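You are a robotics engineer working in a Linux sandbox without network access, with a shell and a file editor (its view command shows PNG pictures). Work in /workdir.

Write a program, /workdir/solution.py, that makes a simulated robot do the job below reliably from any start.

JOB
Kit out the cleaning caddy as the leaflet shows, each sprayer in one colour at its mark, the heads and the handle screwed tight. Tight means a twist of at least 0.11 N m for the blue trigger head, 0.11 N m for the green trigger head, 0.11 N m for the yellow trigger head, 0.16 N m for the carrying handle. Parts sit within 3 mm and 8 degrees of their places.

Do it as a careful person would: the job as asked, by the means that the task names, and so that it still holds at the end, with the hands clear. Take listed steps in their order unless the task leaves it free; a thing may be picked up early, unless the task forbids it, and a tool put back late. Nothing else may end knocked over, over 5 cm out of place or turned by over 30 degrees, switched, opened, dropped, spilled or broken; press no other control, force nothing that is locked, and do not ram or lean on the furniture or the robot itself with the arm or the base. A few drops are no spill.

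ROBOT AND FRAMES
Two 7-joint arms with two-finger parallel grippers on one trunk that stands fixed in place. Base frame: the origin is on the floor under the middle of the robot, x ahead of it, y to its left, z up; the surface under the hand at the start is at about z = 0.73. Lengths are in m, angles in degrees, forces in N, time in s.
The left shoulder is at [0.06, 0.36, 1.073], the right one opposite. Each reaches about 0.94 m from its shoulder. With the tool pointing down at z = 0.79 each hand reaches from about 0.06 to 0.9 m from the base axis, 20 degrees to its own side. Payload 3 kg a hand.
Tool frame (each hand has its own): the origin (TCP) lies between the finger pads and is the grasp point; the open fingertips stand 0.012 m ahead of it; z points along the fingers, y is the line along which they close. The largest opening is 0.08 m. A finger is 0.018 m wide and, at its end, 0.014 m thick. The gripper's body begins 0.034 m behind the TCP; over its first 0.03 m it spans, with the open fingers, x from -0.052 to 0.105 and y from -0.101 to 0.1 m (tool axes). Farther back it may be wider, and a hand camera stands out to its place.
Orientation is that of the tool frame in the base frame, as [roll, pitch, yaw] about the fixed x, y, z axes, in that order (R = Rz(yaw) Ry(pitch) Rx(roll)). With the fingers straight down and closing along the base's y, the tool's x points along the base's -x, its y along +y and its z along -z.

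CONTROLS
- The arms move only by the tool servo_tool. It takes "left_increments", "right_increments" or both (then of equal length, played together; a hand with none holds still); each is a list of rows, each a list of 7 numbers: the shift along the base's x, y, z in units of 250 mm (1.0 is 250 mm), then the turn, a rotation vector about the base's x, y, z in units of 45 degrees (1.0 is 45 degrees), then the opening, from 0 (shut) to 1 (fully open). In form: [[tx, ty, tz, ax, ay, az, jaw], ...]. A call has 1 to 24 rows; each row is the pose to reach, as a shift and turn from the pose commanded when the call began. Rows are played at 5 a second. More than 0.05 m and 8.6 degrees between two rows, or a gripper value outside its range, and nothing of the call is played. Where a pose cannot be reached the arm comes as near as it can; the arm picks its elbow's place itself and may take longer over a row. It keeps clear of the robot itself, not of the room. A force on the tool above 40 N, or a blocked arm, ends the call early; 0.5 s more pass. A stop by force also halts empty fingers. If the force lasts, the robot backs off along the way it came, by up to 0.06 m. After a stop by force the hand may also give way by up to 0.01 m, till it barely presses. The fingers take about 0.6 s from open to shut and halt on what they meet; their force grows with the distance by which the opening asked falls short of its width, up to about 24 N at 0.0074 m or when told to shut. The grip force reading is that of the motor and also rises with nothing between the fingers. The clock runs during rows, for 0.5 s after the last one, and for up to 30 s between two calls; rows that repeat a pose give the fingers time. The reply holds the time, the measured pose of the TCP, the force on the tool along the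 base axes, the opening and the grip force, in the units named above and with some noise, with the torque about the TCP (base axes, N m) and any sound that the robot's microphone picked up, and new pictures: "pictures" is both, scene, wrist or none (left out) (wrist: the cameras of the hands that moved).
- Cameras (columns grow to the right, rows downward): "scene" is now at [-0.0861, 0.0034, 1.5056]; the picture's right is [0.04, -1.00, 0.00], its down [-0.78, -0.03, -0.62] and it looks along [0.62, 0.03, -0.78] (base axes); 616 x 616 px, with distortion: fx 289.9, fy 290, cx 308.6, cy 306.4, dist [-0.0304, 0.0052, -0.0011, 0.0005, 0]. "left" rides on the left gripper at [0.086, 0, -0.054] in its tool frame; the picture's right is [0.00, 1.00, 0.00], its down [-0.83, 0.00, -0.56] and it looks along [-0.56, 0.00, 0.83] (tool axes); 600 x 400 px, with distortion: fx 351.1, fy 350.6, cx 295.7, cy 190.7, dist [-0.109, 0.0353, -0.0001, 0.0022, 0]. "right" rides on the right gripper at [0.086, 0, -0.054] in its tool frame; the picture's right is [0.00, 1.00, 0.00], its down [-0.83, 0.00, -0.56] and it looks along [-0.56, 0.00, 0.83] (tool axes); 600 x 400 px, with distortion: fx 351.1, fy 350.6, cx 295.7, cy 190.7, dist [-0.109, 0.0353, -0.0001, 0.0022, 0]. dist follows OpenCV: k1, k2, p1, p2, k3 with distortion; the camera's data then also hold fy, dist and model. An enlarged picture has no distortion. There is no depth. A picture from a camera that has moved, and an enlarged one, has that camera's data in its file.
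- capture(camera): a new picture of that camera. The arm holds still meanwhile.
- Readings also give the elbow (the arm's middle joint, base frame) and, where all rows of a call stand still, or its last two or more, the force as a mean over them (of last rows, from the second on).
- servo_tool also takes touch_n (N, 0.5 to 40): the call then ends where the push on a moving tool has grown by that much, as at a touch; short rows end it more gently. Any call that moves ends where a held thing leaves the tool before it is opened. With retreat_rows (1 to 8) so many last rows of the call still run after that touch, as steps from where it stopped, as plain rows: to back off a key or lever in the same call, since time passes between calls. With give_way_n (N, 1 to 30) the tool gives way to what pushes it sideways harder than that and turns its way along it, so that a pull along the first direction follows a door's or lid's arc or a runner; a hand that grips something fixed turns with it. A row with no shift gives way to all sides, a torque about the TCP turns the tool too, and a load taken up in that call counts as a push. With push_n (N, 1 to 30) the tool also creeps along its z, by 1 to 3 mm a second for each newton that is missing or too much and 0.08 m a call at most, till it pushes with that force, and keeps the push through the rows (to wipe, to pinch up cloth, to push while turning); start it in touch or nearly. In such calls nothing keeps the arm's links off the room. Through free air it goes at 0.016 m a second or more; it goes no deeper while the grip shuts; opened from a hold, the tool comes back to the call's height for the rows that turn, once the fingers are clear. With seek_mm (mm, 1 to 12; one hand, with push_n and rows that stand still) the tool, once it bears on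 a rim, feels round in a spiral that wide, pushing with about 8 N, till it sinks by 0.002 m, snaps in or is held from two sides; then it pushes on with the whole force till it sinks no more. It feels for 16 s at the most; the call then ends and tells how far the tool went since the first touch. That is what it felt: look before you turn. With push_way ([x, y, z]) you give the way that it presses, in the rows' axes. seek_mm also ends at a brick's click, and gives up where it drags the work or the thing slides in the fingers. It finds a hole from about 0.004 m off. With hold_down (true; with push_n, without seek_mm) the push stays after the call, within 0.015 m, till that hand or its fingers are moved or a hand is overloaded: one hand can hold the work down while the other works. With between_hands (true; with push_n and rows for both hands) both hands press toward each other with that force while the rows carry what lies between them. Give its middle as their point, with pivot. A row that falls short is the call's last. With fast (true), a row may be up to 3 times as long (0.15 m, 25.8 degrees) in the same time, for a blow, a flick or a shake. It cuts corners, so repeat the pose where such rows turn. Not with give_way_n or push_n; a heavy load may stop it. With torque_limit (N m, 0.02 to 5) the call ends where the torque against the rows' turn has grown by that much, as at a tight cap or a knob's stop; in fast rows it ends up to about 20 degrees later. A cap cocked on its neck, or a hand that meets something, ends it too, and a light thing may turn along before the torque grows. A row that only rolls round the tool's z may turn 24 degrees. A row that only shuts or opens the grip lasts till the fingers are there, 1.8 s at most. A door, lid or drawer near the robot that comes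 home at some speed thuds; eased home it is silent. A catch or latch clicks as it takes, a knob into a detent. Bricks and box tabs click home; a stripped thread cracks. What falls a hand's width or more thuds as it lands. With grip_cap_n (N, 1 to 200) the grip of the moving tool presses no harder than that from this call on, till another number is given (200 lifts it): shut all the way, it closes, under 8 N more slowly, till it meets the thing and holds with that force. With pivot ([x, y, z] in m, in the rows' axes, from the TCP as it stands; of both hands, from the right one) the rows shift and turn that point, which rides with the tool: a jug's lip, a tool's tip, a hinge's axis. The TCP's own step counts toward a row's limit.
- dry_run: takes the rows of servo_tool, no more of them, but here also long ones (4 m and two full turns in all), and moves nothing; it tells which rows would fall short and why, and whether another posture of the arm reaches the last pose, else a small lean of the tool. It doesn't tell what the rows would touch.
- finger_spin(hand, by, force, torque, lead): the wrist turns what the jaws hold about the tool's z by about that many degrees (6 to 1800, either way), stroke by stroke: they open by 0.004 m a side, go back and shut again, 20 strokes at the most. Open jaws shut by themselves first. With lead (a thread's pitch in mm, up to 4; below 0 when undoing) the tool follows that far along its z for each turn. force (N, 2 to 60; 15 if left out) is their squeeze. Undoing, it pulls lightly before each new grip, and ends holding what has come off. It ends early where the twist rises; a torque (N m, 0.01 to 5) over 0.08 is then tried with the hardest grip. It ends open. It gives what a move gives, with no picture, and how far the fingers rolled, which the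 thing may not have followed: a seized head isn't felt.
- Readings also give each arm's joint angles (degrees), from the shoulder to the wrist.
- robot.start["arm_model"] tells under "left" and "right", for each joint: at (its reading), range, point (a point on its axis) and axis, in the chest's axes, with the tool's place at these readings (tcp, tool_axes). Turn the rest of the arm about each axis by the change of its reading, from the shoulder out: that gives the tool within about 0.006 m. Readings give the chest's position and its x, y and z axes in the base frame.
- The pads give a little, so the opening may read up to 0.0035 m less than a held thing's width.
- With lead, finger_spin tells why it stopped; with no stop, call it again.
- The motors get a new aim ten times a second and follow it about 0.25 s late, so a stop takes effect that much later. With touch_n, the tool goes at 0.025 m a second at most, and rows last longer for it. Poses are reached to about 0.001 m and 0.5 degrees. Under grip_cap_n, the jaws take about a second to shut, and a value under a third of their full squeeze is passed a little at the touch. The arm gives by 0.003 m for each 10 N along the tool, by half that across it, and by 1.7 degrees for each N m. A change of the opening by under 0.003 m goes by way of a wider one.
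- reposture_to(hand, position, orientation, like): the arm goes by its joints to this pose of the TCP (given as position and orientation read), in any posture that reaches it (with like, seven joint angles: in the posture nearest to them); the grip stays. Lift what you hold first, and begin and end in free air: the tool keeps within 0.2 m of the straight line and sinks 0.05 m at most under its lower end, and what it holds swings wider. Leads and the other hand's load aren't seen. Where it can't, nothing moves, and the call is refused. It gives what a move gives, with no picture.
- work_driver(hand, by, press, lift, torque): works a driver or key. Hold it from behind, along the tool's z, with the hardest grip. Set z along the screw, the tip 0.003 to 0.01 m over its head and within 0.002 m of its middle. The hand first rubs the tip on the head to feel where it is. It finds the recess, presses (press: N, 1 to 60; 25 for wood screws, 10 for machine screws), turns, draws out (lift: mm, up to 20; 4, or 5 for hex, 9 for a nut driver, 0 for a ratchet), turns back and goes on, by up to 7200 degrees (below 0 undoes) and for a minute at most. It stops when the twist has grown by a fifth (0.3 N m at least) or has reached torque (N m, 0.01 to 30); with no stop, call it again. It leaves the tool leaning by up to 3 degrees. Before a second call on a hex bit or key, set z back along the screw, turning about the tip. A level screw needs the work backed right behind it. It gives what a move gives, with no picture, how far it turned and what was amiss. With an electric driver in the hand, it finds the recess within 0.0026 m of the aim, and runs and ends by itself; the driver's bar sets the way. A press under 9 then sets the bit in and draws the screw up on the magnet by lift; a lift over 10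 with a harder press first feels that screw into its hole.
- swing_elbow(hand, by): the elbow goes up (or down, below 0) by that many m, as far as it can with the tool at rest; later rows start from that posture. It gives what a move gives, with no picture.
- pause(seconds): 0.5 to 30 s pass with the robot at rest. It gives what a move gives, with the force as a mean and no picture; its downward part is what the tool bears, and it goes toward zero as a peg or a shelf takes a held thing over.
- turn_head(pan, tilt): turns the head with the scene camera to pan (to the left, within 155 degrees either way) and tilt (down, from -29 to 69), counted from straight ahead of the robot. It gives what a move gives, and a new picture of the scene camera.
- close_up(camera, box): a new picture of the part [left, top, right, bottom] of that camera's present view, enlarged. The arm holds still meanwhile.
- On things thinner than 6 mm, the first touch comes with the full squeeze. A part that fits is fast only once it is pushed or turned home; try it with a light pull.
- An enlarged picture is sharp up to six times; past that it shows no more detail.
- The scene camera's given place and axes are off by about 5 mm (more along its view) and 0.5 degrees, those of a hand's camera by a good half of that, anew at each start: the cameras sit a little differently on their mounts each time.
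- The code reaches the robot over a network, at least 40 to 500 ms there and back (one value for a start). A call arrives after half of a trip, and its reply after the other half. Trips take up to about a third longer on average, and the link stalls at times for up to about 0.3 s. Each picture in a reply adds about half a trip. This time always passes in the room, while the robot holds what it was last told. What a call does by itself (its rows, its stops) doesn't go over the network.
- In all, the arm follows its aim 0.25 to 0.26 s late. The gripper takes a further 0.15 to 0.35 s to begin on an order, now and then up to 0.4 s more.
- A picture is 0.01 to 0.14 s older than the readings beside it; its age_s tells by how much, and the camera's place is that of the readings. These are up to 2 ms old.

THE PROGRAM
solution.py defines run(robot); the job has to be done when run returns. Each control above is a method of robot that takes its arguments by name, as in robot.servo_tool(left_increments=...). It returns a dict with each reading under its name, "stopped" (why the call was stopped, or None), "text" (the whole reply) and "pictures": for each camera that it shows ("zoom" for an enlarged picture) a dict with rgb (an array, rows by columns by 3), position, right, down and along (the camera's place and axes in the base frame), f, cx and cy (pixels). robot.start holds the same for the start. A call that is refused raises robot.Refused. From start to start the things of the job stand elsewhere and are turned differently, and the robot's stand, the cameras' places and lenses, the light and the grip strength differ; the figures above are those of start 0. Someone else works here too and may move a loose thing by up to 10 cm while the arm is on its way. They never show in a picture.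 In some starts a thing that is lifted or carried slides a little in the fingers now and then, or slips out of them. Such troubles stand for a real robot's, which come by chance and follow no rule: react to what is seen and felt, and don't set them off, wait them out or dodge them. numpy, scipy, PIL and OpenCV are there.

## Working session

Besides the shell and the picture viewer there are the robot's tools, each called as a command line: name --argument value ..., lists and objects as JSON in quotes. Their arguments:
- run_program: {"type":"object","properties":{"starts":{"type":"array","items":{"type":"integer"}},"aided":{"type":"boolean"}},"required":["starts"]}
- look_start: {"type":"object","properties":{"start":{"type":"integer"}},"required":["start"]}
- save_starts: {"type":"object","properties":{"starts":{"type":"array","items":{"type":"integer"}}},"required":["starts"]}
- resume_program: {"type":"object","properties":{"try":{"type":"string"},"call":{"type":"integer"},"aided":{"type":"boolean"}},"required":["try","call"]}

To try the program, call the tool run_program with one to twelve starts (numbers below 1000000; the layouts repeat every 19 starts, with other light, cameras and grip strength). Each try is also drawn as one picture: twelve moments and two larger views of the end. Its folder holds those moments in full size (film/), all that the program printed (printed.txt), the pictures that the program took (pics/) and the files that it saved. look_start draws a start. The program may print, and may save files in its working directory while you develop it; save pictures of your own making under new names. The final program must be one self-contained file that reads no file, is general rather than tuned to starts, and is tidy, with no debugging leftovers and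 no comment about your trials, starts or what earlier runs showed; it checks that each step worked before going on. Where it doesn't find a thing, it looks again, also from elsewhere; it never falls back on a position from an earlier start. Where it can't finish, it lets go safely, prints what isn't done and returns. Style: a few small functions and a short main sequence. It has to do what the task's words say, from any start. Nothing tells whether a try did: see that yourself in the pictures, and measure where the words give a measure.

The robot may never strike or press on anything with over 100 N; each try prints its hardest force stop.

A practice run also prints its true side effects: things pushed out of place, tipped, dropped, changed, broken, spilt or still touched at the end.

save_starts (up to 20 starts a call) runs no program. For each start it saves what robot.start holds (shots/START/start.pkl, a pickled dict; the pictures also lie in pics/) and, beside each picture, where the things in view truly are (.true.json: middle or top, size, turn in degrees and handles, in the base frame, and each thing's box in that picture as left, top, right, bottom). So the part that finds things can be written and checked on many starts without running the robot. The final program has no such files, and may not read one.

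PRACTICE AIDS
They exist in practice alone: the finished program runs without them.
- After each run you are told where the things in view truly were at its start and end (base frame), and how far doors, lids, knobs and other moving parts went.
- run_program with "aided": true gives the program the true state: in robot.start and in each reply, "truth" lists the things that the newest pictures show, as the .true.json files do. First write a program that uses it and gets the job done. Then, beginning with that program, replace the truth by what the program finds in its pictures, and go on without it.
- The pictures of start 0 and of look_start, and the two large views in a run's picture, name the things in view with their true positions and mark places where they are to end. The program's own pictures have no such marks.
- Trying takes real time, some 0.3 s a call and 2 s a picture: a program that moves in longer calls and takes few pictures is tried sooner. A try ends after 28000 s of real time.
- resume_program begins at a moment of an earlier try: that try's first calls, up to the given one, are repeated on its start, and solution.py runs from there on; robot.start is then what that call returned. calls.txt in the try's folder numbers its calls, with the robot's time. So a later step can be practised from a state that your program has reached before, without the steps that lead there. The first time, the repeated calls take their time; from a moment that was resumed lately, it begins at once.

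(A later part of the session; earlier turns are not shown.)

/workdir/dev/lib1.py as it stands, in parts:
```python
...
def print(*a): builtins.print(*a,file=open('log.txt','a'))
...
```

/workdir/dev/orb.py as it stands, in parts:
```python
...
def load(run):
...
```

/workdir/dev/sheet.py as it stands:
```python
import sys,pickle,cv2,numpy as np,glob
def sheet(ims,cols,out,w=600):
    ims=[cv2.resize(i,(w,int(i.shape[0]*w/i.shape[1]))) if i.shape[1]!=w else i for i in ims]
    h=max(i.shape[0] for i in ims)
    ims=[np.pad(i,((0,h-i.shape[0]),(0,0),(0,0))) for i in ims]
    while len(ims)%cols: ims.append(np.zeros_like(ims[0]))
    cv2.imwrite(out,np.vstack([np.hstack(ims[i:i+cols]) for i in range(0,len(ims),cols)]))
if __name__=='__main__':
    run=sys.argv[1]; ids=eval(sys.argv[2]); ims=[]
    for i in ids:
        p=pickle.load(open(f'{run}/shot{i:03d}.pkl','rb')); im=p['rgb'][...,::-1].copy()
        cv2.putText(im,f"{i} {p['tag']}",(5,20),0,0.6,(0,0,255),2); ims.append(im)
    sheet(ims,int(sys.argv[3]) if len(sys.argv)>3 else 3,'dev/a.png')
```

```bash
cd /workdir; ls -l --time-style=full-iso runs/019_start2 | head -5; ls -l --time-style=full-iso runs/019_start2 | tail -8; ls -l --time-style=full-iso solution.py; cat dev/lg.sh; for s in 2 14 15 16 17 18; do echo == $s; grep -E "SETBACK|plan|detour|cpu" runs/019_start$s/log.txt | cut -c1-150 | head -50; done
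```

```text
total 37548
-rw-r--r-- 1 agent agent 2583396 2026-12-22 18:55:33.784405244 +0000 call0000.pkl
-rw-r--r-- 1 agent agent    2574 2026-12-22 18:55:36.493960962 +0000 call0001.pkl
-rw-r--r-- 1 agent agent  277189 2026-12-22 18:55:38.835701797 +0000 call0002.pkl
-rw-r--r-- 1 agent agent  270345 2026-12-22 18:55:42.247197607 +0000 call0003.pkl
-rw-r--r-- 1 agent agent    4601 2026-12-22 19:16:49.587759799 +0000 state0220.pkl
-rw-r--r-- 1 agent agent    4591 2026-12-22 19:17:03.297778195 +0000 state0223.pkl
-rw-r--r-- 1 agent agent    4599 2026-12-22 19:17:43.942981087 +0000 state0231.pkl
-rw-r--r-- 1 agent agent    4599 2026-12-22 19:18:30.438475693 +0000 state0238.pkl
-rw-r--r-- 1 agent agent    4589 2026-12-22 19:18:51.697385798 +0000 state0240.pkl
-rw-r--r-- 1 agent agent    4589 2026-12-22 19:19:04.779115375 +0000 state0241.pkl
-rw-r--r-- 1 agent agent    4589 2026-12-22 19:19:19.871270380 +0000 state0242.pkl
-rw-r--r-- 1 agent agent    4589 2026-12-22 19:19:32.341513549 +0000 state0243.pkl
-rw-r--r-- 1 agent agent 71607 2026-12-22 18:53:56.220854390 +0000 solution.py
#!/bin/bash
# lg.sh run from to [grep]
awk -v a=$2 -v b=$3 '{n=substr($1,2)+0; if (substr($1,1,1)!="[" || (n>=a && n<=b)) print}' runs/$1/log.txt | sed -E 's/ +/ /g; s/\[ /[/g; s/ \]/]/g; s/ o \[[^]]*,([^],]*)\]/ y\1/; s/ q \([^)]*\)//; s/trigger //; s/neck //; s/dip tube of the ([a-z]*) bottle/\1 tube/; s/ tilt 0.0\/0 *$//; s/ 1 q / q/; s/ Tz -?0.0[0-4]//; s/\{.touch_n.: ([0-9.]+)\}/t\1/' | grep -E "${4:-.}" | cut -c1-${W:-170}
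== 2
[18 50] plan blue bottle left 0.04 (40.77 35.51 0)
[26 91] plan green bottle left 0.29 (-7.90 5.55 0)
[34 130] plan yellow bottle left 0.24 (5.79 -39.45 0)
[37 138] SETBACK the yellow bottle is not between the fingers
[38 140] plan yellow bottle left 0.23 (6.41 -39.45 0)
[46 163] plan blue neck ring left 1.07 (-29.63 -24.17 0)
[53 186] plan yellow neck ring left 1.14 (-59.35 -54.89 0)
[60 211] plan green neck ring left 4.46 (-17.76 -8.48 24)
[67 236] plan dip tube of the blue bottle left 0.27 (-45.70 -38.88 0)
[74 257] plan dip tube of the green bottle left 0.12 (-45.65 -38.43 0)
[81 280] plan dip tube of the yellow bottle left 0.06 (-45.80 -40.20 0)
[88 304] plan green trigger head right 6.03 (-24.34 96.50 12)
[115 388] plan blue trigger head right 6.91 (-37.61 95.80 24)
[141 484] plan yellow trigger head left 7.02 (-25.31 -84.77 -12)
[168 566] plan handle right 1.10 (107.79 75.56 0)
[204 679] plan brush right 2.45 (147.85 35.53 -12)
[212 705] detour rack [0.51 0.27] left 0.85 (-90.78 -90.78 0)
[220 733] plan pumice right 7.37 (42.80 170.62 34)
[223 744] SETBACK the pumice has moved
[223 744] plan pumice right 6.59 (42.74 170.62 34)
[231 771] detour funnel [ 0.44 -0.32] right 0.04 (164.55 165.00 0)
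[238 804] plan funnel left 15.61 (-195.61 -174.40 55)
[240 822] SETBACK the arm fell short
[240 822] plan funnel left 14.37 (-195.61 -174.40 55)
[241 829] SETBACK the arm fell short
[241 829] plan funnel left 14.37 (-195.61 -174.40 55)
[242 835] SETBACK the arm fell short
[242 835] plan funnel left 14.37 (-195.61 -174.40 55)
[243 842] SETBACK the arm fell short
[243 842] plan funnel left 14.37 (-195.61 -174.40 55)
[244 848] SETBACK the arm fell short
[245 852] cpu 81.30
== 14
[18 50] plan blue bottle right 2.01 (52.54 45.59 0)
[27 93] plan green bottle left 1.66 (-55.40 -74.47 12)
[35 120] plan yellow bottle left 0.19 (-79.81 -104.43 0)
[44 148] plan blue neck ring left 1.23 (-89.28 -89.48 0)
[51 170] plan yellow neck ring left 1.05 (-77.63 -74.34 0)
[58 193] plan green neck ring left 5.37 (-150.58 -149.47 0)
[65 216] plan dip tube of the blue bottle left 0.12 (-139.88 -134.56 0)
[72 238] plan dip tube of the green bottle left 0.07 (-124.98 -119.55 0)
[79 261] plan dip tube of the yellow bottle left 0.11 (-125.05 -119.41 0)
[86 285] plan blue trigger head right 1.82 (132.50 105.62 0)
[117 383] plan yellow trigger head right 0.78 (18.41 105.27 0)
[140 469] plan green trigger head right 5.85 (-59.41 105.34 12)
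[157 527] SETBACK the green trigger head cannot be lined up
[158 531] SETBACK stopped in row 14 (right hand): the force on the tool passed its limit at 40 N (the readings are from after the stop); the commanded
[159 534] SETBACK stopped in row 7 (right hand): the force on the tool passed its limit at 40 N (the readings are from after the stop); the commanded 
[160 538] SETBACK stopped in row 8 (right hand): the force on the tool passed its limit at 40 N (the readings are from after the stop); the commanded 
[161 541] SETBACK stopped in row 7 (right hand): the force on the tool passed its limit at 40 N (the readings are from after the stop); the commanded 
[162 544] SETBACK stopped in row 8 (right hand): the force on the tool passed its limit at 40 N (the readings are from after the stop); the commanded 
[163 547] SETBACK stopped in row 8 (right hand): the force on the tool passed its limit at 40 N (the readings are from after the stop); the commanded 
[164 550] SETBACK stopped in row 8 (right hand): the force on the tool passed its limit at 40 N (the readings are from after the stop); the commanded 
[165 555] cpu 37.62
== 15
[18 46] plan blue bottle left 0.39 (59.35 5.05 0)
[25 85] plan green bottle left 0.20 (0.52 5.04 0)
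[33 108] plan yellow bottle left 0.15 (-0.93 -24.98 0)
[40 128] plan blue neck ring left 1.23 (-29.27 -24.92 0)
[47 149] plan green neck ring right 1.86 (62.02 64.91 0)
[56 176] plan yellow neck ring left 1.97 (-48.02 -54.80 0)
[58 185] SETBACK the yellow neck ring has moved
[58 185] plan yellow neck ring left 1.89 (-72.53 -69.80 0)
[59 189] SETBACK the yellow neck ring has moved
[59 189] plan yellow neck ring left 2.54 (-72.33 -69.80 0)
[67 210] plan dip tube of the blue bottle left 0.05 (-74.93 -69.71 0)
[74 233] plan dip tube of the green bottle left 0.05 (-75.16 -70.01 0)
[81 255] plan dip tube of the yellow bottle left 0.05 (-74.99 -70.46 0)
[88 277] plan green trigger head right 1.72 (149.43 34.91 0)
[105 332] SETBACK the green trigger head cannot be lined up
[106 337] SETBACK stopped in row 17 (right hand): the force on the tool passed its limit at 48 N (the readings are from after the stop); the commanded
[107 339] SETBACK stopped in row 8 (right hand): the force on the tool passed its limit at 79 N (the readings are from after the stop); the commanded 
[108 342] SETBACK stopped in row 7 (right hand): the force on the tool passed its limit at 40 N (the readings are from after the stop); the commanded 
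[109 345] SETBACK stopped in row 8 (right hand): the force on the tool passed its limit at 49 N (the readings are from after the stop); the commanded 
[110 347] SETBACK stopped in row 8 (right hand): the force on the tool passed its limit at 40 N (the readings are from after the stop); the commanded 
[111 350] SETBACK stopped in row 7 (right hand): the force on the tool passed its limit at 40 N (the readings are from after the stop); the commanded 
[112 353] SETBACK stopped in row 8 (right hand): the force on the tool passed its limit at 52 N (the readings are from after the stop); the commanded 
[113 356] SETBACK stopped in row 8 (right hand): the force on the tool passed its limit at 40 N (the readings are from after the stop); the commanded 
[114 358] SETBACK stopped in row 8 (right hand): the force on the tool passed its limit at 61 N (the readings are from after the stop); the commanded 
[115 364] cpu 38.69
== 16
[18 50] plan blue bottle left 0.10 (50.09 54.24 0)
[25 88] plan green bottle left 0.31 (54.55 -5.66 0)
[32 109] plan yellow bottle right 1.06 (63.79 24.26 0)
[40 138] plan blue neck ring right 1.00 (29.52 23.81 0)
[47 159] plan green neck ring right 1.01 (31.24 24.50 0)
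[54 180] plan yellow neck ring right 1.88 (31.01 24.31 0)
[61 203] plan dip tube of the blue bottle left 0.73 (-60.03 -65.73 0)
[69 230] plan dip tube of the green bottle left 0.06 (-60.17 -65.78 0)
[76 252] plan dip tube of the yellow bottle left 2.38 (-60.15 -51.01 -12)
[83 277] plan blue trigger head right 1.26 (-0.22 -51.11 0)
[106 353] plan green trigger head right 0.76 (46.08 129.32 0)
[110 368] SETBACK stopped in row 20 (right hand): the held thing left the tool; the commanded pose is now the measured one
[135 463] cpu 46.82
== 17
[18 45] plan blue bottle left 2.61 (48.90 3.14 24)
[26 88] plan green bottle left 0.08 (11.30 3.15 0)
[30 98] SETBACK stopped in row 9 (left hand): the held thing left the tool; the commanded pose is now the measured one
[53 174] cpu 31.74
== 18
[19 64] plan blue bottle left 0.17 (5.15 34.88 0)
[27 88] plan green bottle left 0.63 (23.54 34.82 0)
[35 111] plan yellow bottle left 0.31 (11.89 34.89 0)
[42 129] plan blue neck ring left 1.05 (30.61 35.10 0)
[49 150] plan green neck ring right 2.64 (60.16 64.95 0)
[52 162] SETBACK the green neck ring has moved
[52 162] plan green neck ring right 1.53 (59.05 64.95 0)
[53 165] SETBACK the green neck ring has moved
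[53 165] plan green neck ring right 1.38 (39.78 34.95 0)
[60 186] plan yellow neck ring right 1.11 (2.19 4.21 0)
[67 205] plan dip tube of the blue bottle right 0.36 (-29.25 -25.08 0)
[74 226] plan dip tube of the green bottle left 0.72 (-59.22 -55.10 0)
[82 253] plan dip tube of the yellow bottle left 0.13 (-59.29 -55.42 0)
[89 276] plan yellow trigger head right 4.21 (-28.52 109.86 0)
[122 370] plan blue trigger head left 6.96 (10.23 -69.75 12)
[148 445] plan green trigger head right 8.30 (-86.28 110.09 24)
[175 526] plan handle right 0.87 (177.42 89.85 0)
[210 626] plan brush right 2.48 (62.74 49.84 0)
[217 648] detour pumice [ 0.36 -0.4 ] right 2.05 (61.95 180.00 -12)
[225 675] plan pumice right 10.70 (90.01 184.85 55)
[231 696] SETBACK the arm fell short
[236 712] plan pumice right 9.37 (-0.20 184.85 55)
[240 724] SETBACK the arm fell short
[244 736] plan pumice right 9.37 (0.05 184.85 55)
[248 749] SETBACK the arm fell short
[252 761] plan pumice right 9.37 (-0.45 184.85 55)
[256 773] SETBACK the arm fell short
[260 785] plan pumice right 9.37 (-0.10 184.85 55)
[264 798] SETBACK the arm fell short
[268 810] plan pumice right 9.37 (0.06 184.85 55)
[272 823] SETBACK the arm fell short
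[276 835] plan pumice right 9.37 (0.32 184.85 55)
[280 848] SETBACK the arm fell short
[284 860] plan pumice right 9.37 (-0.28 184.85 55)
[285 863] SETBACK the arm fell short
[286 867] cpu 53.08
```

```bash
cd /workdir; grep -E "^\[(22[5-9]|23[0-3]) " runs/019_start18/log.txt | grep -v "  fit\|shows" | cut -c1-330; echo; grep -E "^\[(23[8-9]|24[0-1]) " runs/019_start2/log.txt | grep -v "  fit\|shows" | cut -c1-400; python - <<'E'
import pickle
r=pickle.load(open('runs/019_start18/call0231.pkl','rb')); print(r['text'])
s=pickle.load(open('runs/019_start18/call0000.pkl','rb')); print(s['arm_model']['right'])
E
```

```text
[225 675] R 7  p [0.3668,-0.4005,0.8129] o [179.8,11.9,0.1] F [0.1,0.3,1.0] Tz 0.03 w 48.2 q (37 2 -43 164 0 25 -187)  
[225 675] settled pumice 0.85 [ 0.01 -0.57 -0.28] 0.50 -0.05
[225 675] ADVANCE
[225 675] plan pumice right 10.70 (90.01 184.85 55)
[226 681] R 24  p [0.3597,-0.0866,0.9874] o [179.9,-55.2,-89.9] F [-0.2,1.0,0.0] Tz -0.01 w 75.3 q (19 13 38 121 -31 100 -19)  
[227 683] R 9  p [0.3603,-0.3454,0.8096] o [179.8,-55.0,-89.9] F [-0.3,0.5,-0.2] Tz 0.00 w 75.3 q (1 15 23 153 -62 65 -9)  
[228 687] R 17 {'touch_n': 6} p [0.3612,-0.4016,0.7682] o [179.8,-55.0,-89.9] F [-0.6,-0.5,-0.8] Tz 0.02 w 75.3 q (-2 22 15 153 -76 62 -3)  
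[229 689] R 2  p [0.3613,-0.4016,0.7681] o [179.8,-55.0,-89.8] F [-0.4,-0.4,-0.2] Tz 0.02 w 59.4 q (-2 22 15 153 -76 61 -3)  
[230 694] R 24  p [0.1595,-0.0236,1.0299] o [179.7,-55.0,-24.2] F [1.0,0.2,0.0] Tz -0.02 w 59.4 q (42 -24 52 148 -31 75 -51)  
[231 696] R 15  p [0.1106,-0.0204,1.0307] o [179.8,-54.9,-8.7] F [-0.3,0.3,0.6] Tz 0.01 w 59.4 q (53 -31 51 153 -30 67 -58)  
[231 696] SETBACK the arm fell short
[232 702] R 24  p [0.5239,-0.3971,0.8907] o [180.0,-55.0,-179.9] F [0.3,0.1,0.0] Tz 0.04 w 59.4 q (-12 35 10 98 -6 101 1)  
[233 703] R 5  p [0.4201,-0.4001,0.8152] o [-179.9,-55.0,179.6] F [0.1,0.1,-0.8] Tz 0.00 w 59.4 q (-13 30 9 122 -7 83 1)  

[238 804] R 7  p [0.4402,-0.3203,0.8255] o [-180.0,0.2,-14.8] F [0.0,-0.3,0.4] Tz -0.03 w 25.5 q (36 6 -27 158 10 16 -166)  
[238 804] settled funnel 0.99 [-0.46 -0.25 -0.51] 0.13 -0.89
[238 804] ADVANCE
[238 804] plan funnel left 15.61 (-195.61 -174.40 55)
[239 813] R 18  p [0.4807,-0.5195,1.0997] o [-179.8,-0.2,-119.8] F [0.0,0.2,0.5] Tz -0.01 w 25.5 q (8 -20 -26 133 -10 64 -72)  
[240 822] L 24  p [0.0764,-0.0345,1.1285] o [-179.8,-42.8,13.3] F [0.0,0.0,-0.2] Tz -0.01 w 26.9 q (120 -18 -12 132 -39 92 -50)  
[240 822] SETBACK the arm fell short
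[240 822] ADVANCE
[240 822] plan funnel left 14.37 (-195.61 -174.40 55)
[241 829] L 23  p [0.0744,-0.034,1.1304] o [-179.8,-42.8,13.3] F [-0.2,-0.2,0.2] Tz -0.01 w 26.9 q (120 -18 -12 131 -38 93 -50)  
[241 829] SETBACK the arm fell short
[241 829] ADVANCE
[241 829] plan funnel left 14.37 (-195.61 -174.40 55)
clock: 695.7
left_position: [0.4784, 0.5232, 1.1003]
left_orientation: [180.0, 0.1, 119.8]
left_force: [-0.6, 0.4, -0.1]
left_ft_torque: [0.0, -0.02, -0.01]
left_opening: 0.0337
left_grasp_force: 0.0
left_joint angles: [-14.4, -18.4, -6.4, 133.9, -2.1, 64.4, -79.7]
left_elbow: [0.0381, 0.3654, 1.402]
right_position: [0.1106, -0.0204, 1.0307]
right_orientation: [179.8, -54.9, -8.7]
right_force: [-0.3, 0.3, 0.6]
right_ft_torque: [-0.01, -0.03, 0.01]
right_opening: 0.0594
right_grasp_force: 33.0
right_joint angles: [53.4, -31.8, 51.0, 153.8, -30.6, 67.9, -58.3]
right_elbow: [-0.0645, -0.4219, 1.3661]
right hand out of reach, approached as far as the arm can: row 3 (row 3: the arm would meet the robot's body; short by 0.022 m and 6.0 degrees)
right joints allow a turn about the tool's z of: [20.0, -160.0]
chest position: [-0.0002, -0.0002, 1.0729]
chest axes: [[1.0, 0.0, 0.0], [0.0, 1.0, 0.0], [0.0, 0.0, 1.0]]
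head pan, tilt: [-2.6, 46.9]
{'at': [4.44, -9.79, 3.38, 128.06, 0.65, 61.71, 7.46], 'range': [[-164.0, 164.0], [-99.0, 99.0], [-164.0, 164.0], [6.0, 174.0], [-164.0, 164.0], [-33.0, 179.0], [-209.0, 119.0]], 'point': [[0.06, -0.36, 0.0], [0.06, -0.36, 0.0], [0.0064, -0.3642, 0.3114], [0.087, -0.353, 0.3254], [0.4609, -0.3031, 0.2161], [0.4609, -0.3031, 0.2161], [0.5482, -0.2917, 0.1091]], 'axis': [[0.0, 0.0, 1.0], [-0.0774, 0.997, 0.0], [-0.1695, -0.0132, 0.9854], [-0.1352, 0.9908, -0.01], [0.8731, 0.1143, -0.4739], [-0.1298, 0.9915, 0.0], [0.0001, 0.0, -1.0]], 'slides': [False, False, False, False, False, False, False], 'tcp': [0.5482, -0.2917, 0.0091], 'tool_axes': [[-1.0, 0.0, -0.0001], [0.0, 1.0, 0.0], [0.0001, 0.0, -1.0]]}
```

```bash
cd /workdir; W=200 dev/lg.sh 019_start14 140 158; echo; W=200 dev/lg.sh 019_start15 88 106
```

```text
[140 469] R 6 p [0.5721,-0.1715,0.9146] y-94.5 F [0.3,-0.5,0.1] w 33.9 
[140 469] fit caddy q0.97 d [-0.2 -0. 0.] 
[140 469] fit yellow head q0.94 d [0.6 -0.6 -0.2] 
[140 469] settled yellow head 0.94 [0.56 -0.63 -0.24] 0.16 -3.04
[140 469] fit yellow head q0.95 d [0.4 -0.8 -0.] 
[140 469] ADVANCE
[140 469] plan green head right 5.85 (-59.41 105.34 12)
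[141 475] R 24 p [0.3322,-0.4931,0.8153] y120.5 F [0.2,-0.4,-0.6] w 35.6 
[141 475] fit green head q0.94 d [1.2 0.5 0.] 
[141 475] shows brush 0.47
[142 478] R 12 t6 p [0.3286,-0.4852,0.7747] y120.5 F [-0.2,0.4,-0.4] w 35.6 
[142 478] fit green head q0.99 d [0.2 0.1 0.] 
[143 480] R 2 p [0.3286,-0.4852,0.7748] y120.5 F [-0.5,-0.4,1.1] w 19.3 
[144 486] R 24 p [0.5082,-0.1849,0.958] y-119.6 F [0.9,-0.4,0.1] w 19.3 
[145 488] R 9 p [0.5698,-0.0661,0.9285] y-74.9 F [-0.6,0.4,0.2] w 19.3 
[145 488] fit green head q0.93 d [-0.1 -1.1 2.7] 
[145 488] fit caddy q0.90 d [-0. -0.2 0.] 
[145 488] fit green bottle q0.88 d [0.2 0.7 0.] 
[146 491] R 7 t5 p [0.5722,-0.0704,0.8953] y-75.0 F [1.0,0.0,-0.4] w 19.3 
[146 491] fit green head q0.94 d [-0. -0.1 0.3] 
[146 491] fit caddy q0.89 d [-0.1 0.2 0.] 
[146 491] fit green bottle q0.90 d [0. 0.1 0.] 
[146 491] above green head [0.69 -0.33 0.25]
[147 494] R 7 t4 p [0.5716,-0.0697,0.879] y-75.0 F [0.6,-0.3,-0.3] w 19.3 7 (right hand): the force on the tool changed by as much as was a 
[147 494] touch green head [-0.01 -0.01 4.26]
[148 511] R 2 {'push_n': 6, 'seek_mm': 3} p [0.5721,-0.072,0.8781] y-76.0 F [0.8,0.8,5.1] w 19.3 (the right tool went since the first touch: [0.0003, -0.0025, -0.0007])
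[148 511] sought green head [0.5 -1.85 3.35]
[149 512] R 2 p [0.5713,-0.0733,0.9011] y-75.5 F [0.4,0.1,-0.3] w 19.3 
[149 512] fit green head q0.93 d [0.3 -0.5 1.] 
[149 512] fit caddy q0.87 d [0.3 0. 0.] 
[149 512] fit green bottle q0.44 d [-0.2 0.8 0.] 
[150 514] R 5 t5 p [0.5708,-0.0686,0.8953] y-75.5 F [1.1,-0.6,0.4] w 19.3 5 (right hand): the force on the tool changed by as much as was a 
[151 515] R 2 p [0.5696,-0.0652,0.91] y-75.5 F [-0.8,-0.5,-0.1] w 19.3 
[151 515] fit green head q0.94 d [-0.4 0.1 -0.5] 
[151 515] fit caddy q0.88 d [-0.3 -0.2 0.] 
[151 515] fit green bottle q0.36 d [-0.4 -0.2 0.] 
[152 518] R 5 t5 p [0.57,-0.0687,0.8955] y-75.5 F [0.0,-0.2,0.5] w 19.3 5 (right hand): the force on the tool changed by as much as was a 
[153 519] R 2 p [0.5697,-0.0653,0.9104] y-75.5 F [-0.6,-0.8,0.2] w 19.3 
[153 519] fit green head q0.96 d [0.1 -0.2 0.1] 
[153 519] fit caddy q0.91 d [0.1 -0.1 0.] 
[153 519] fit green bottle q0.39 d [-0.3 0.6 0.] 
[154 522] R 5 t5 p [0.5702,-0.0678,0.8954] y-75.5 F [-0.1,-0.8,-0.5] w 19.3 5 (right hand): the force on the tool changed by as much as was a 
[155 523] R 2 p [0.5694,-0.0645,0.9097] y-75.5 F [0.7,-0.4,-1.0] w 19.3 
[155 523] fit green head q0.94 d [-0. -0. 0.5] 
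[155 523] fit caddy q0.89 d [-0.3 0.1 0.] 
[155 523] fit green bottle q0.34 d [0. 0. 0.] 
[156 526] R 5 t5 p [0.5709,-0.0675,0.8955] y-75.0 F [0.5,0.0,0.3] w 19.3 5 (right hand): the force on the tool changed by as much as was a 
[157 527] R 2 p [0.5696,-0.0645,0.9109] y-75.0 F [-0.9,-0.2,-0.9] w 19.3 
[157 527] SETBACK the green head cannot be lined up
[158 531] R 15 p [0.3205,-0.0185,0.8681] y-89.8 F [-0.9,-1.6,4.7] w 19.3 14 (right hand): the force on the tool passed its limit at 40 N ( 
[158 531] SETBACK stopped in row 14 (right hand): the force on the tool passed its limit at 40 N (the readings are from after the stop); the commanded pose is now the measured one

[88 277] L 7 p [0.3873,-0.0897,0.9016] y109.4 F [-0.7,-0.1,-0.6] w 24.9 
[88 277] fit caddy q0.87 d [0.4 -0. 0.] 
[88 277] fit yellow tube q0.59 d [0.2 0.1 0.3] 
[88 277] settled yellow tube 0.59 [0.17 0.05 0.33] 0.12 -0.06
[88 277] fit yellow tube q0.59 d [0.4 -0.3 0.] 
[88 277] ADVANCE
[88 277] plan green head right 1.72 (149.43 34.91 0)
[89 282] L 17 p [0.4802,0.5202,1.0987] y120.0 F [0.1,-0.4,-0.4] w 24.9 
[90 286] R 16 p [0.4386,-0.4254,0.811] y-30.5 F [0.7,0.3,0.2] w 35.8 
[90 286] fit green head q0.96 d [0. -0.8 0.] 
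[90 286] shows blue head 0.24
[90 286] shows yellow head 0.05
[90 286] shows funnel 0.00
[90 286] shows brush 0.00
[90 286] shows pumice 0.46
[91 289] R 11 t6 p [0.4396,-0.4256,0.772] y-30.1 F [-0.4,0.4,-0.9] w 35.8 
[91 289] fit green head q0.90 d [-0.1 -0.1 0.] 
[92 291] R 2 p [0.4395,-0.4256,0.7721] y-30.1 F [0.3,-0.9,0.0] w 19.8 
[93 296] R 24 p [0.4798,-0.0571,0.9374] y-144.5 F [0.0,-0.7,-0.7] w 19.8 
[94 298] R 2 p [0.4812,-0.0577,0.9242] y-144.4 F [0.2,0.3,-0.8] w 19.8 
[94 298] fit green head q0.92 d [-1. -0.1 2.1] 
[94 298] fit caddy q0.92 d [-1.1 0. 0.] 
[94 298] fit green bottle q0.91 d [0.1 0.8 0.] 
[95 300] R 7 t5 p [0.4803,-0.0559,0.8918] y-144.9 F [-0.3,0.3,-0.8] w 19.8 
[95 300] fit green head q0.95 d [-0.3 -0.1 1.] 
[95 300] fit caddy q0.90 d [0.2 0. 0.] 
[95 300] fit green bottle q0.91 d [0. 0. 0.] 
[95 300] above green head [-0.41 -1. -1.21]
[96 302] R 7 t4 p [0.4823,-0.0543,0.8762] y-144.9 F [-0.1,0.1,1.0] w 19.8 7 (right hand): the force on the tool changed by as much as was a 
[96 302] touch green head [0.73 0.39 4.25]
[97 320] R 2 {'push_n': 6, 'seek_mm': 3} p [0.4825,-0.0563,0.8755] y-143.9 F [-0.6,2.3,6.1] w 19.8 (the right tool went since the first touch: [0.0002, -0.0019, -0.0006])
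[97 320] sought green head [1.14 -1.34 3.54]
[98 321] R 2 p [0.4816,-0.0588,0.901] y-145.1 F [-0.4,-0.1,-0.3] w 19.8 
[98 321] fit green head q0.94 d [-0.3 0.1 0.7] 
[98 321] fit caddy q0.90 d [-0.3 0.1 0.] 
[98 321] fit green bottle q0.27 d [-0.4 -0.5 0.] 
[99 322] R 5 t5 p [0.4818,-0.056,0.8919] y-146.1 F [0.3,0.4,0.8] w 19.8 5 (right hand): the force on the tool changed by as much as was a 
[100 324] R 2 p [0.4832,-0.0565,0.9062] y-146.1 F [-0.8,0.7,-0.1] w 19.8 
[100 324] fit green head q0.94 d [-0.2 0.1 -0.2] 
[100 324] fit caddy q0.87 d [0.1 -0.1 0.] 
[100 324] fit green bottle q0.53 d [1.3 -1.3 0.] 
[101 326] R 5 t5 p [0.4832,-0.0567,0.8931] y-146.6 F [-0.3,-0.3,0.7] w 19.8 5 (right hand): the force on the tool changed by as much as was a 
[102 327] R 2 p [0.4833,-0.0568,0.9073] y-146.6 F [0.1,-0.5,-1.0] w 19.8 
[102 327] fit green head q0.93 d [0. 0.1 0.4] 
[102 327] fit caddy q0.89 d [-0. 0.4 0.] 
[102 327] fit green bottle q0.54 d [0.6 -0.5 0.] 
[103 329] R 5 t5 p [0.4837,-0.0567,0.8929] y-146.6 F [-1.1,-0.5,0.4] Tz -0.05 w 19.8 5 (right hand): the force on the tool changed by as much as was a 
[104 330] R 2 p [0.4835,-0.0566,0.9084] y-146.6 F [-0.1,0.4,-1.1] w 19.8 
[104 330] fit green head q0.93 d [0.2 -0.1 -0.] 
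[104 330] fit caddy q0.91 d [0.2 -0.3 0.] 
[104 330] fit green bottle q0.56 d [0.3 0.6 0.] 
[105 332] R 5 t5 p [0.4843,-0.0566,0.8912] y-146.6 F [0.3,0.8,-0.2] Tz 0.05 w 19.8 
[105 332] SETBACK the green head cannot be lined up
[106 337] R 17 p [0.3688,0.2065,0.8616] y-135.9 F [0.2,-0.7,3.4] w 19.6 17 (right hand): the force on the tool passed its limit at 48 N ( 
[106 337] SETBACK stopped in row 17 (right hand): the force on the tool passed its limit at 48 N (the readings are from after the stop); the commanded pose is now the measured one
```

```bash
cd /workdir; for r in runs/018_* runs/019_*; do echo == $r; grep -E "touch .*(head|handle)|sought .*(head|handle)|tightened|above .*(head|handle)" $r/log.txt | cut -c1-130; done
```

```text
== runs/018_start0
== runs/018_start1
[90 261] above blue trigger head [-0.01 -1.84 20.79]
[91 264] touch blue trigger head [0.89 0.16 1.29]
[103 299] tightened blue trigger head 735.81 (0 0.10 0.24 0.23)
[115 335] above yellow trigger head [ 0.65 -0.66 20.78]
[116 337] touch yellow trigger head [-0.53 -0.7   1.08]
[129 373] tightened yellow trigger head 738.50 (0 0.06 0.21 0.24 0.41)
[156 456] above green trigger head [0.66 0.58 6.8 ]
[157 458] touch green trigger head [0.26 0.28 0.4 ]
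[166 483] above green trigger head [ 2.13 -0.46 19.4 ]
[167 485] touch green trigger head [-1.07  1.04  1.1 ]
[180 522] tightened green trigger head 737.64 (0 0.05 0.15 0.19 0.32)
[188 544] above handle [-1.63  0.58 18.69]
[189 547] touch handle [-0.33 -0.52  1.39]
[213 621] tightened handle 1438.18 (0 0.17 0.14 0.18 0.23 0.27 0.29 0.29)
== runs/018_start3
== runs/019_start14
[92 307] above blue trigger head [ 1.09  0.18 -0.04]
[93 310] touch blue trigger head [1.06 0.59 3.48]
[94 327] sought blue trigger head [-0.48  0.45  2.8 ]
[104 338] tightened blue trigger head 22.11 (0 0.03 0.01 -0.02 0.00 -0.01 0.00 0.00 0.02 0.02)
[116 381] tightened blue trigger head 736.71 (0 0.05 0.23 0.35)
[122 400] above yellow trigger head [ 0.74  0.52 -0.11]
[123 403] touch yellow trigger head [ 0.07 -0.1   3.36]
[124 420] sought yellow trigger head [-0.52 -1.42  2.65]
[139 466] tightened yellow trigger head 738.71 (0 0.04 0.20 0.31 0.44)
[146 491] above green trigger head [ 0.69 -0.33  0.25]
[147 494] touch green trigger head [-0.01 -0.01  4.26]
[148 511] sought green trigger head [ 0.5  -1.85  3.35]
== runs/019_start15
[95 300] above green trigger head [-0.41 -1.   -1.21]
[96 302] touch green trigger head [0.73 0.39 4.25]
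[97 320] sought green trigger head [ 1.14 -1.34  3.54]
== runs/019_start16
[89 298] above blue trigger head [-0.41  1.02 -1.07]
[90 300] touch blue trigger head [-0.12  0.4   2.1 ]
[105 351] tightened blue trigger head 737.13 (0 0.09 0.23 0.32)
== runs/019_start17
== runs/019_start18
[96 300] above yellow trigger head [ 0.8   0.04 -1.74]
[97 302] touch yellow trigger head [1.57 1.77 9.77]
[98 315] sought yellow trigger head [ 0.62 -0.05  2.07]
[108 325] tightened yellow trigger head 22.50 (0 0.01 0.00 -0.01 -0.03 0.02 -0.02 0.05 0.03 0.01)
[121 368] tightened yellow trigger head 740.00 (0 0.01 0.18 0.24 0.35)
[129 392] above blue trigger head [ 0.38  0.21 -2.  ]
[130 394] touch blue trigger head [0.29 0.14 1.29]
[147 443] tightened blue trigger head 737.91 (0 0.03 0.28 0.36)
[155 471] above green trigger head [-0.71 -1.95 -1.39]
[156 473] touch green trigger head [-0.27  0.48  2.01]
[174 524] tightened green trigger head 737.74 (0 0.04 0.13 0.23 0.44)
[181 542] above handle [ 2.   -0.65 -1.15]
[182 544] touch handle [-0.68  0.82  0.91]
[209 624] tightened handle 1440.76 (0 0.15 0.20 0.19 0.20 0.26 0.27 0.28 0.28)
== runs/019_start2
[95 328] above green trigger head [ 0.53 -0.31  0.17]
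[96 331] touch green trigger head [-0.64 -0.24  1.56]
[114 385] tightened green trigger head 738.46 (0 0.07 0.18 0.20 0.36)
[121 408] above blue trigger head [ 0.58  0.53 -0.1 ]
[122 411] touch blue trigger head [ 0.04 -0.22  3.15]
[123 428] sought blue trigger head [-1.49 -0.58  2.75]
[140 482] tightened blue trigger head 738.32 (0 0.01 0.25 0.34)
[148 508] above yellow trigger head [-0.66  0.53 -1.04]
[149 510] touch yellow trigger head [-0.01  0.05  2.21]
[167 564] tightened yellow trigger head 736.58 (0 0.01 0.15 0.29 0.36)
[174 587] above handle [ 0.62  0.44 -0.4 ]
[175 589] touch handle [-0.51 -0.41  1.18]
[203 677] tightened handle 1441.78 (0 0.12 0.15 0.15 0.20 0.23 0.24 0.25 0.28 0.42)
```

```bash
cd /workdir; cat dev/tv2.py; cat dev/sf.py; python dev/tv2.py 019_start14 "[146,149,151,157]" 2 600
```

```text
import sys; sys.path.insert(0,'/workdir/dev')
from tv import *
import sheet,os
def call(run,n):
    r=pickle.load(open(f'/workdir/runs/{run}/call{n:04d}.pkl','rb'))
    for p in r.get('pictures',{}).values():
        if p['rgb'].ndim<3: p['rgb']=cv2.imdecode(p['rgb'],1)
        p['call']=n
    return r
def calls(run): return sorted(int(f[-8:-4]) for f in glob.glob(f'/workdir/runs/{run}/call0*.pkl')+glob.glob(f'/workdir/runs/{run}/call1*.pkl'))
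def pics(run,ns=None):
    out=[]
    for n in (ns or calls(run)[1:]):
        r=call(run,n)
        for c,p in r['pictures'].items(): out.append((n,c,p,r))
    return out
if __name__=='__main__':
    P=pics(sys.argv[1],eval(sys.argv[2]) if len(sys.argv)>2 else None); ims=[]
    for n,c,p,r in P:
        im=p['rgb'][...,::-1].copy(); cv2.putText(im,f'{n} {c}',(5,25),0,0.8,(0,0,255),2); ims.append(im)
    sheet.sheet(ims,int(sys.argv[3]) if len(sys.argv)>3 else 4,'/workdir/dev/a.png',int(sys.argv[4]) if len(sys.argv)>4 else 400)
# show fits: sf.py run "[(n,name),...]" cols width  [refit]
import sys; sys.path.insert(0,'/workdir/dev')
from tv2 import *
exec(src('a_shapes','b_vision','c_arm')); g=globals()
def fits(run):
    out=[]
    with open(f'/workdir/runs/{run}/fits.pkl','rb') as f:
        while True:
            try: out.append(pickle.load(f))
            except EOFError: return out
def thing(name,pose):
    t=Thing(name,FINGER if name=='finger' else shape_for('tube' if 'tube' in name else name,g)); t.pose=pose; return t
def rebuild(run,F):
    V=[];P=[]
    for n,m,fg in F['views']:
        p=list(call(run,n)['pictures'].values())[0]; P.append(p); V.append(View(p,m,[thing('finger',x) for x in fg]))
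    return thing(F['name'],F['end']),V,[thing(*o) for o in F['others']],P
def crop(p,v,ts,others,w,pad=12):
    px=v.pixels(carry(ts[0].pose,ts[0].shape.corners)); lo=np.clip(px.min(0)-pad,0,v.size); hi=np.clip(px.max(0)+pad,0,v.size); c=(lo+hi)/2; h=max((hi-lo).max(),20); s=w/h; o=c-h/2
    im=cv2.warpAffine(p['rgb'][...,::-1],np.array([[s,0,-o[0]*s],[0,s,-o[1]*s]]),(w,w),flags=cv2.INTER_CUBIC)
    for t in ts:
        pts,_=outline(v,t,[x for x in others+ts if x is not t])
        for u in v.pixels(pts): cv2.circle(im,tuple(((u-o)*s).round().astype(int)),1,(255,0,255),-1)
    return im
if __name__=='__main__':
    run=sys.argv[1]; FF=fits(run); ims=[]; w=int(sys.argv[4]) if len(sys.argv)>4 else 400
    for n,name in eval(sys.argv[2]):
        F=min([f for f in FF[::-1] if name in f['name']],key=lambda f:abs(f['n']-n)); n=F['n']
        t,V,O,P=rebuild(run,F); im=crop(P[-1],V[-1],[t],O,w); cv2.putText(im,f"{n} {F['name'][:14]} {F['q']:.2f}",(3,16),0,0.5,(0,0,255),1); ims.append(im)
    sheet.sheet(ims,int(sys.argv[3]),'/workdir/dev/a.png',w)
```

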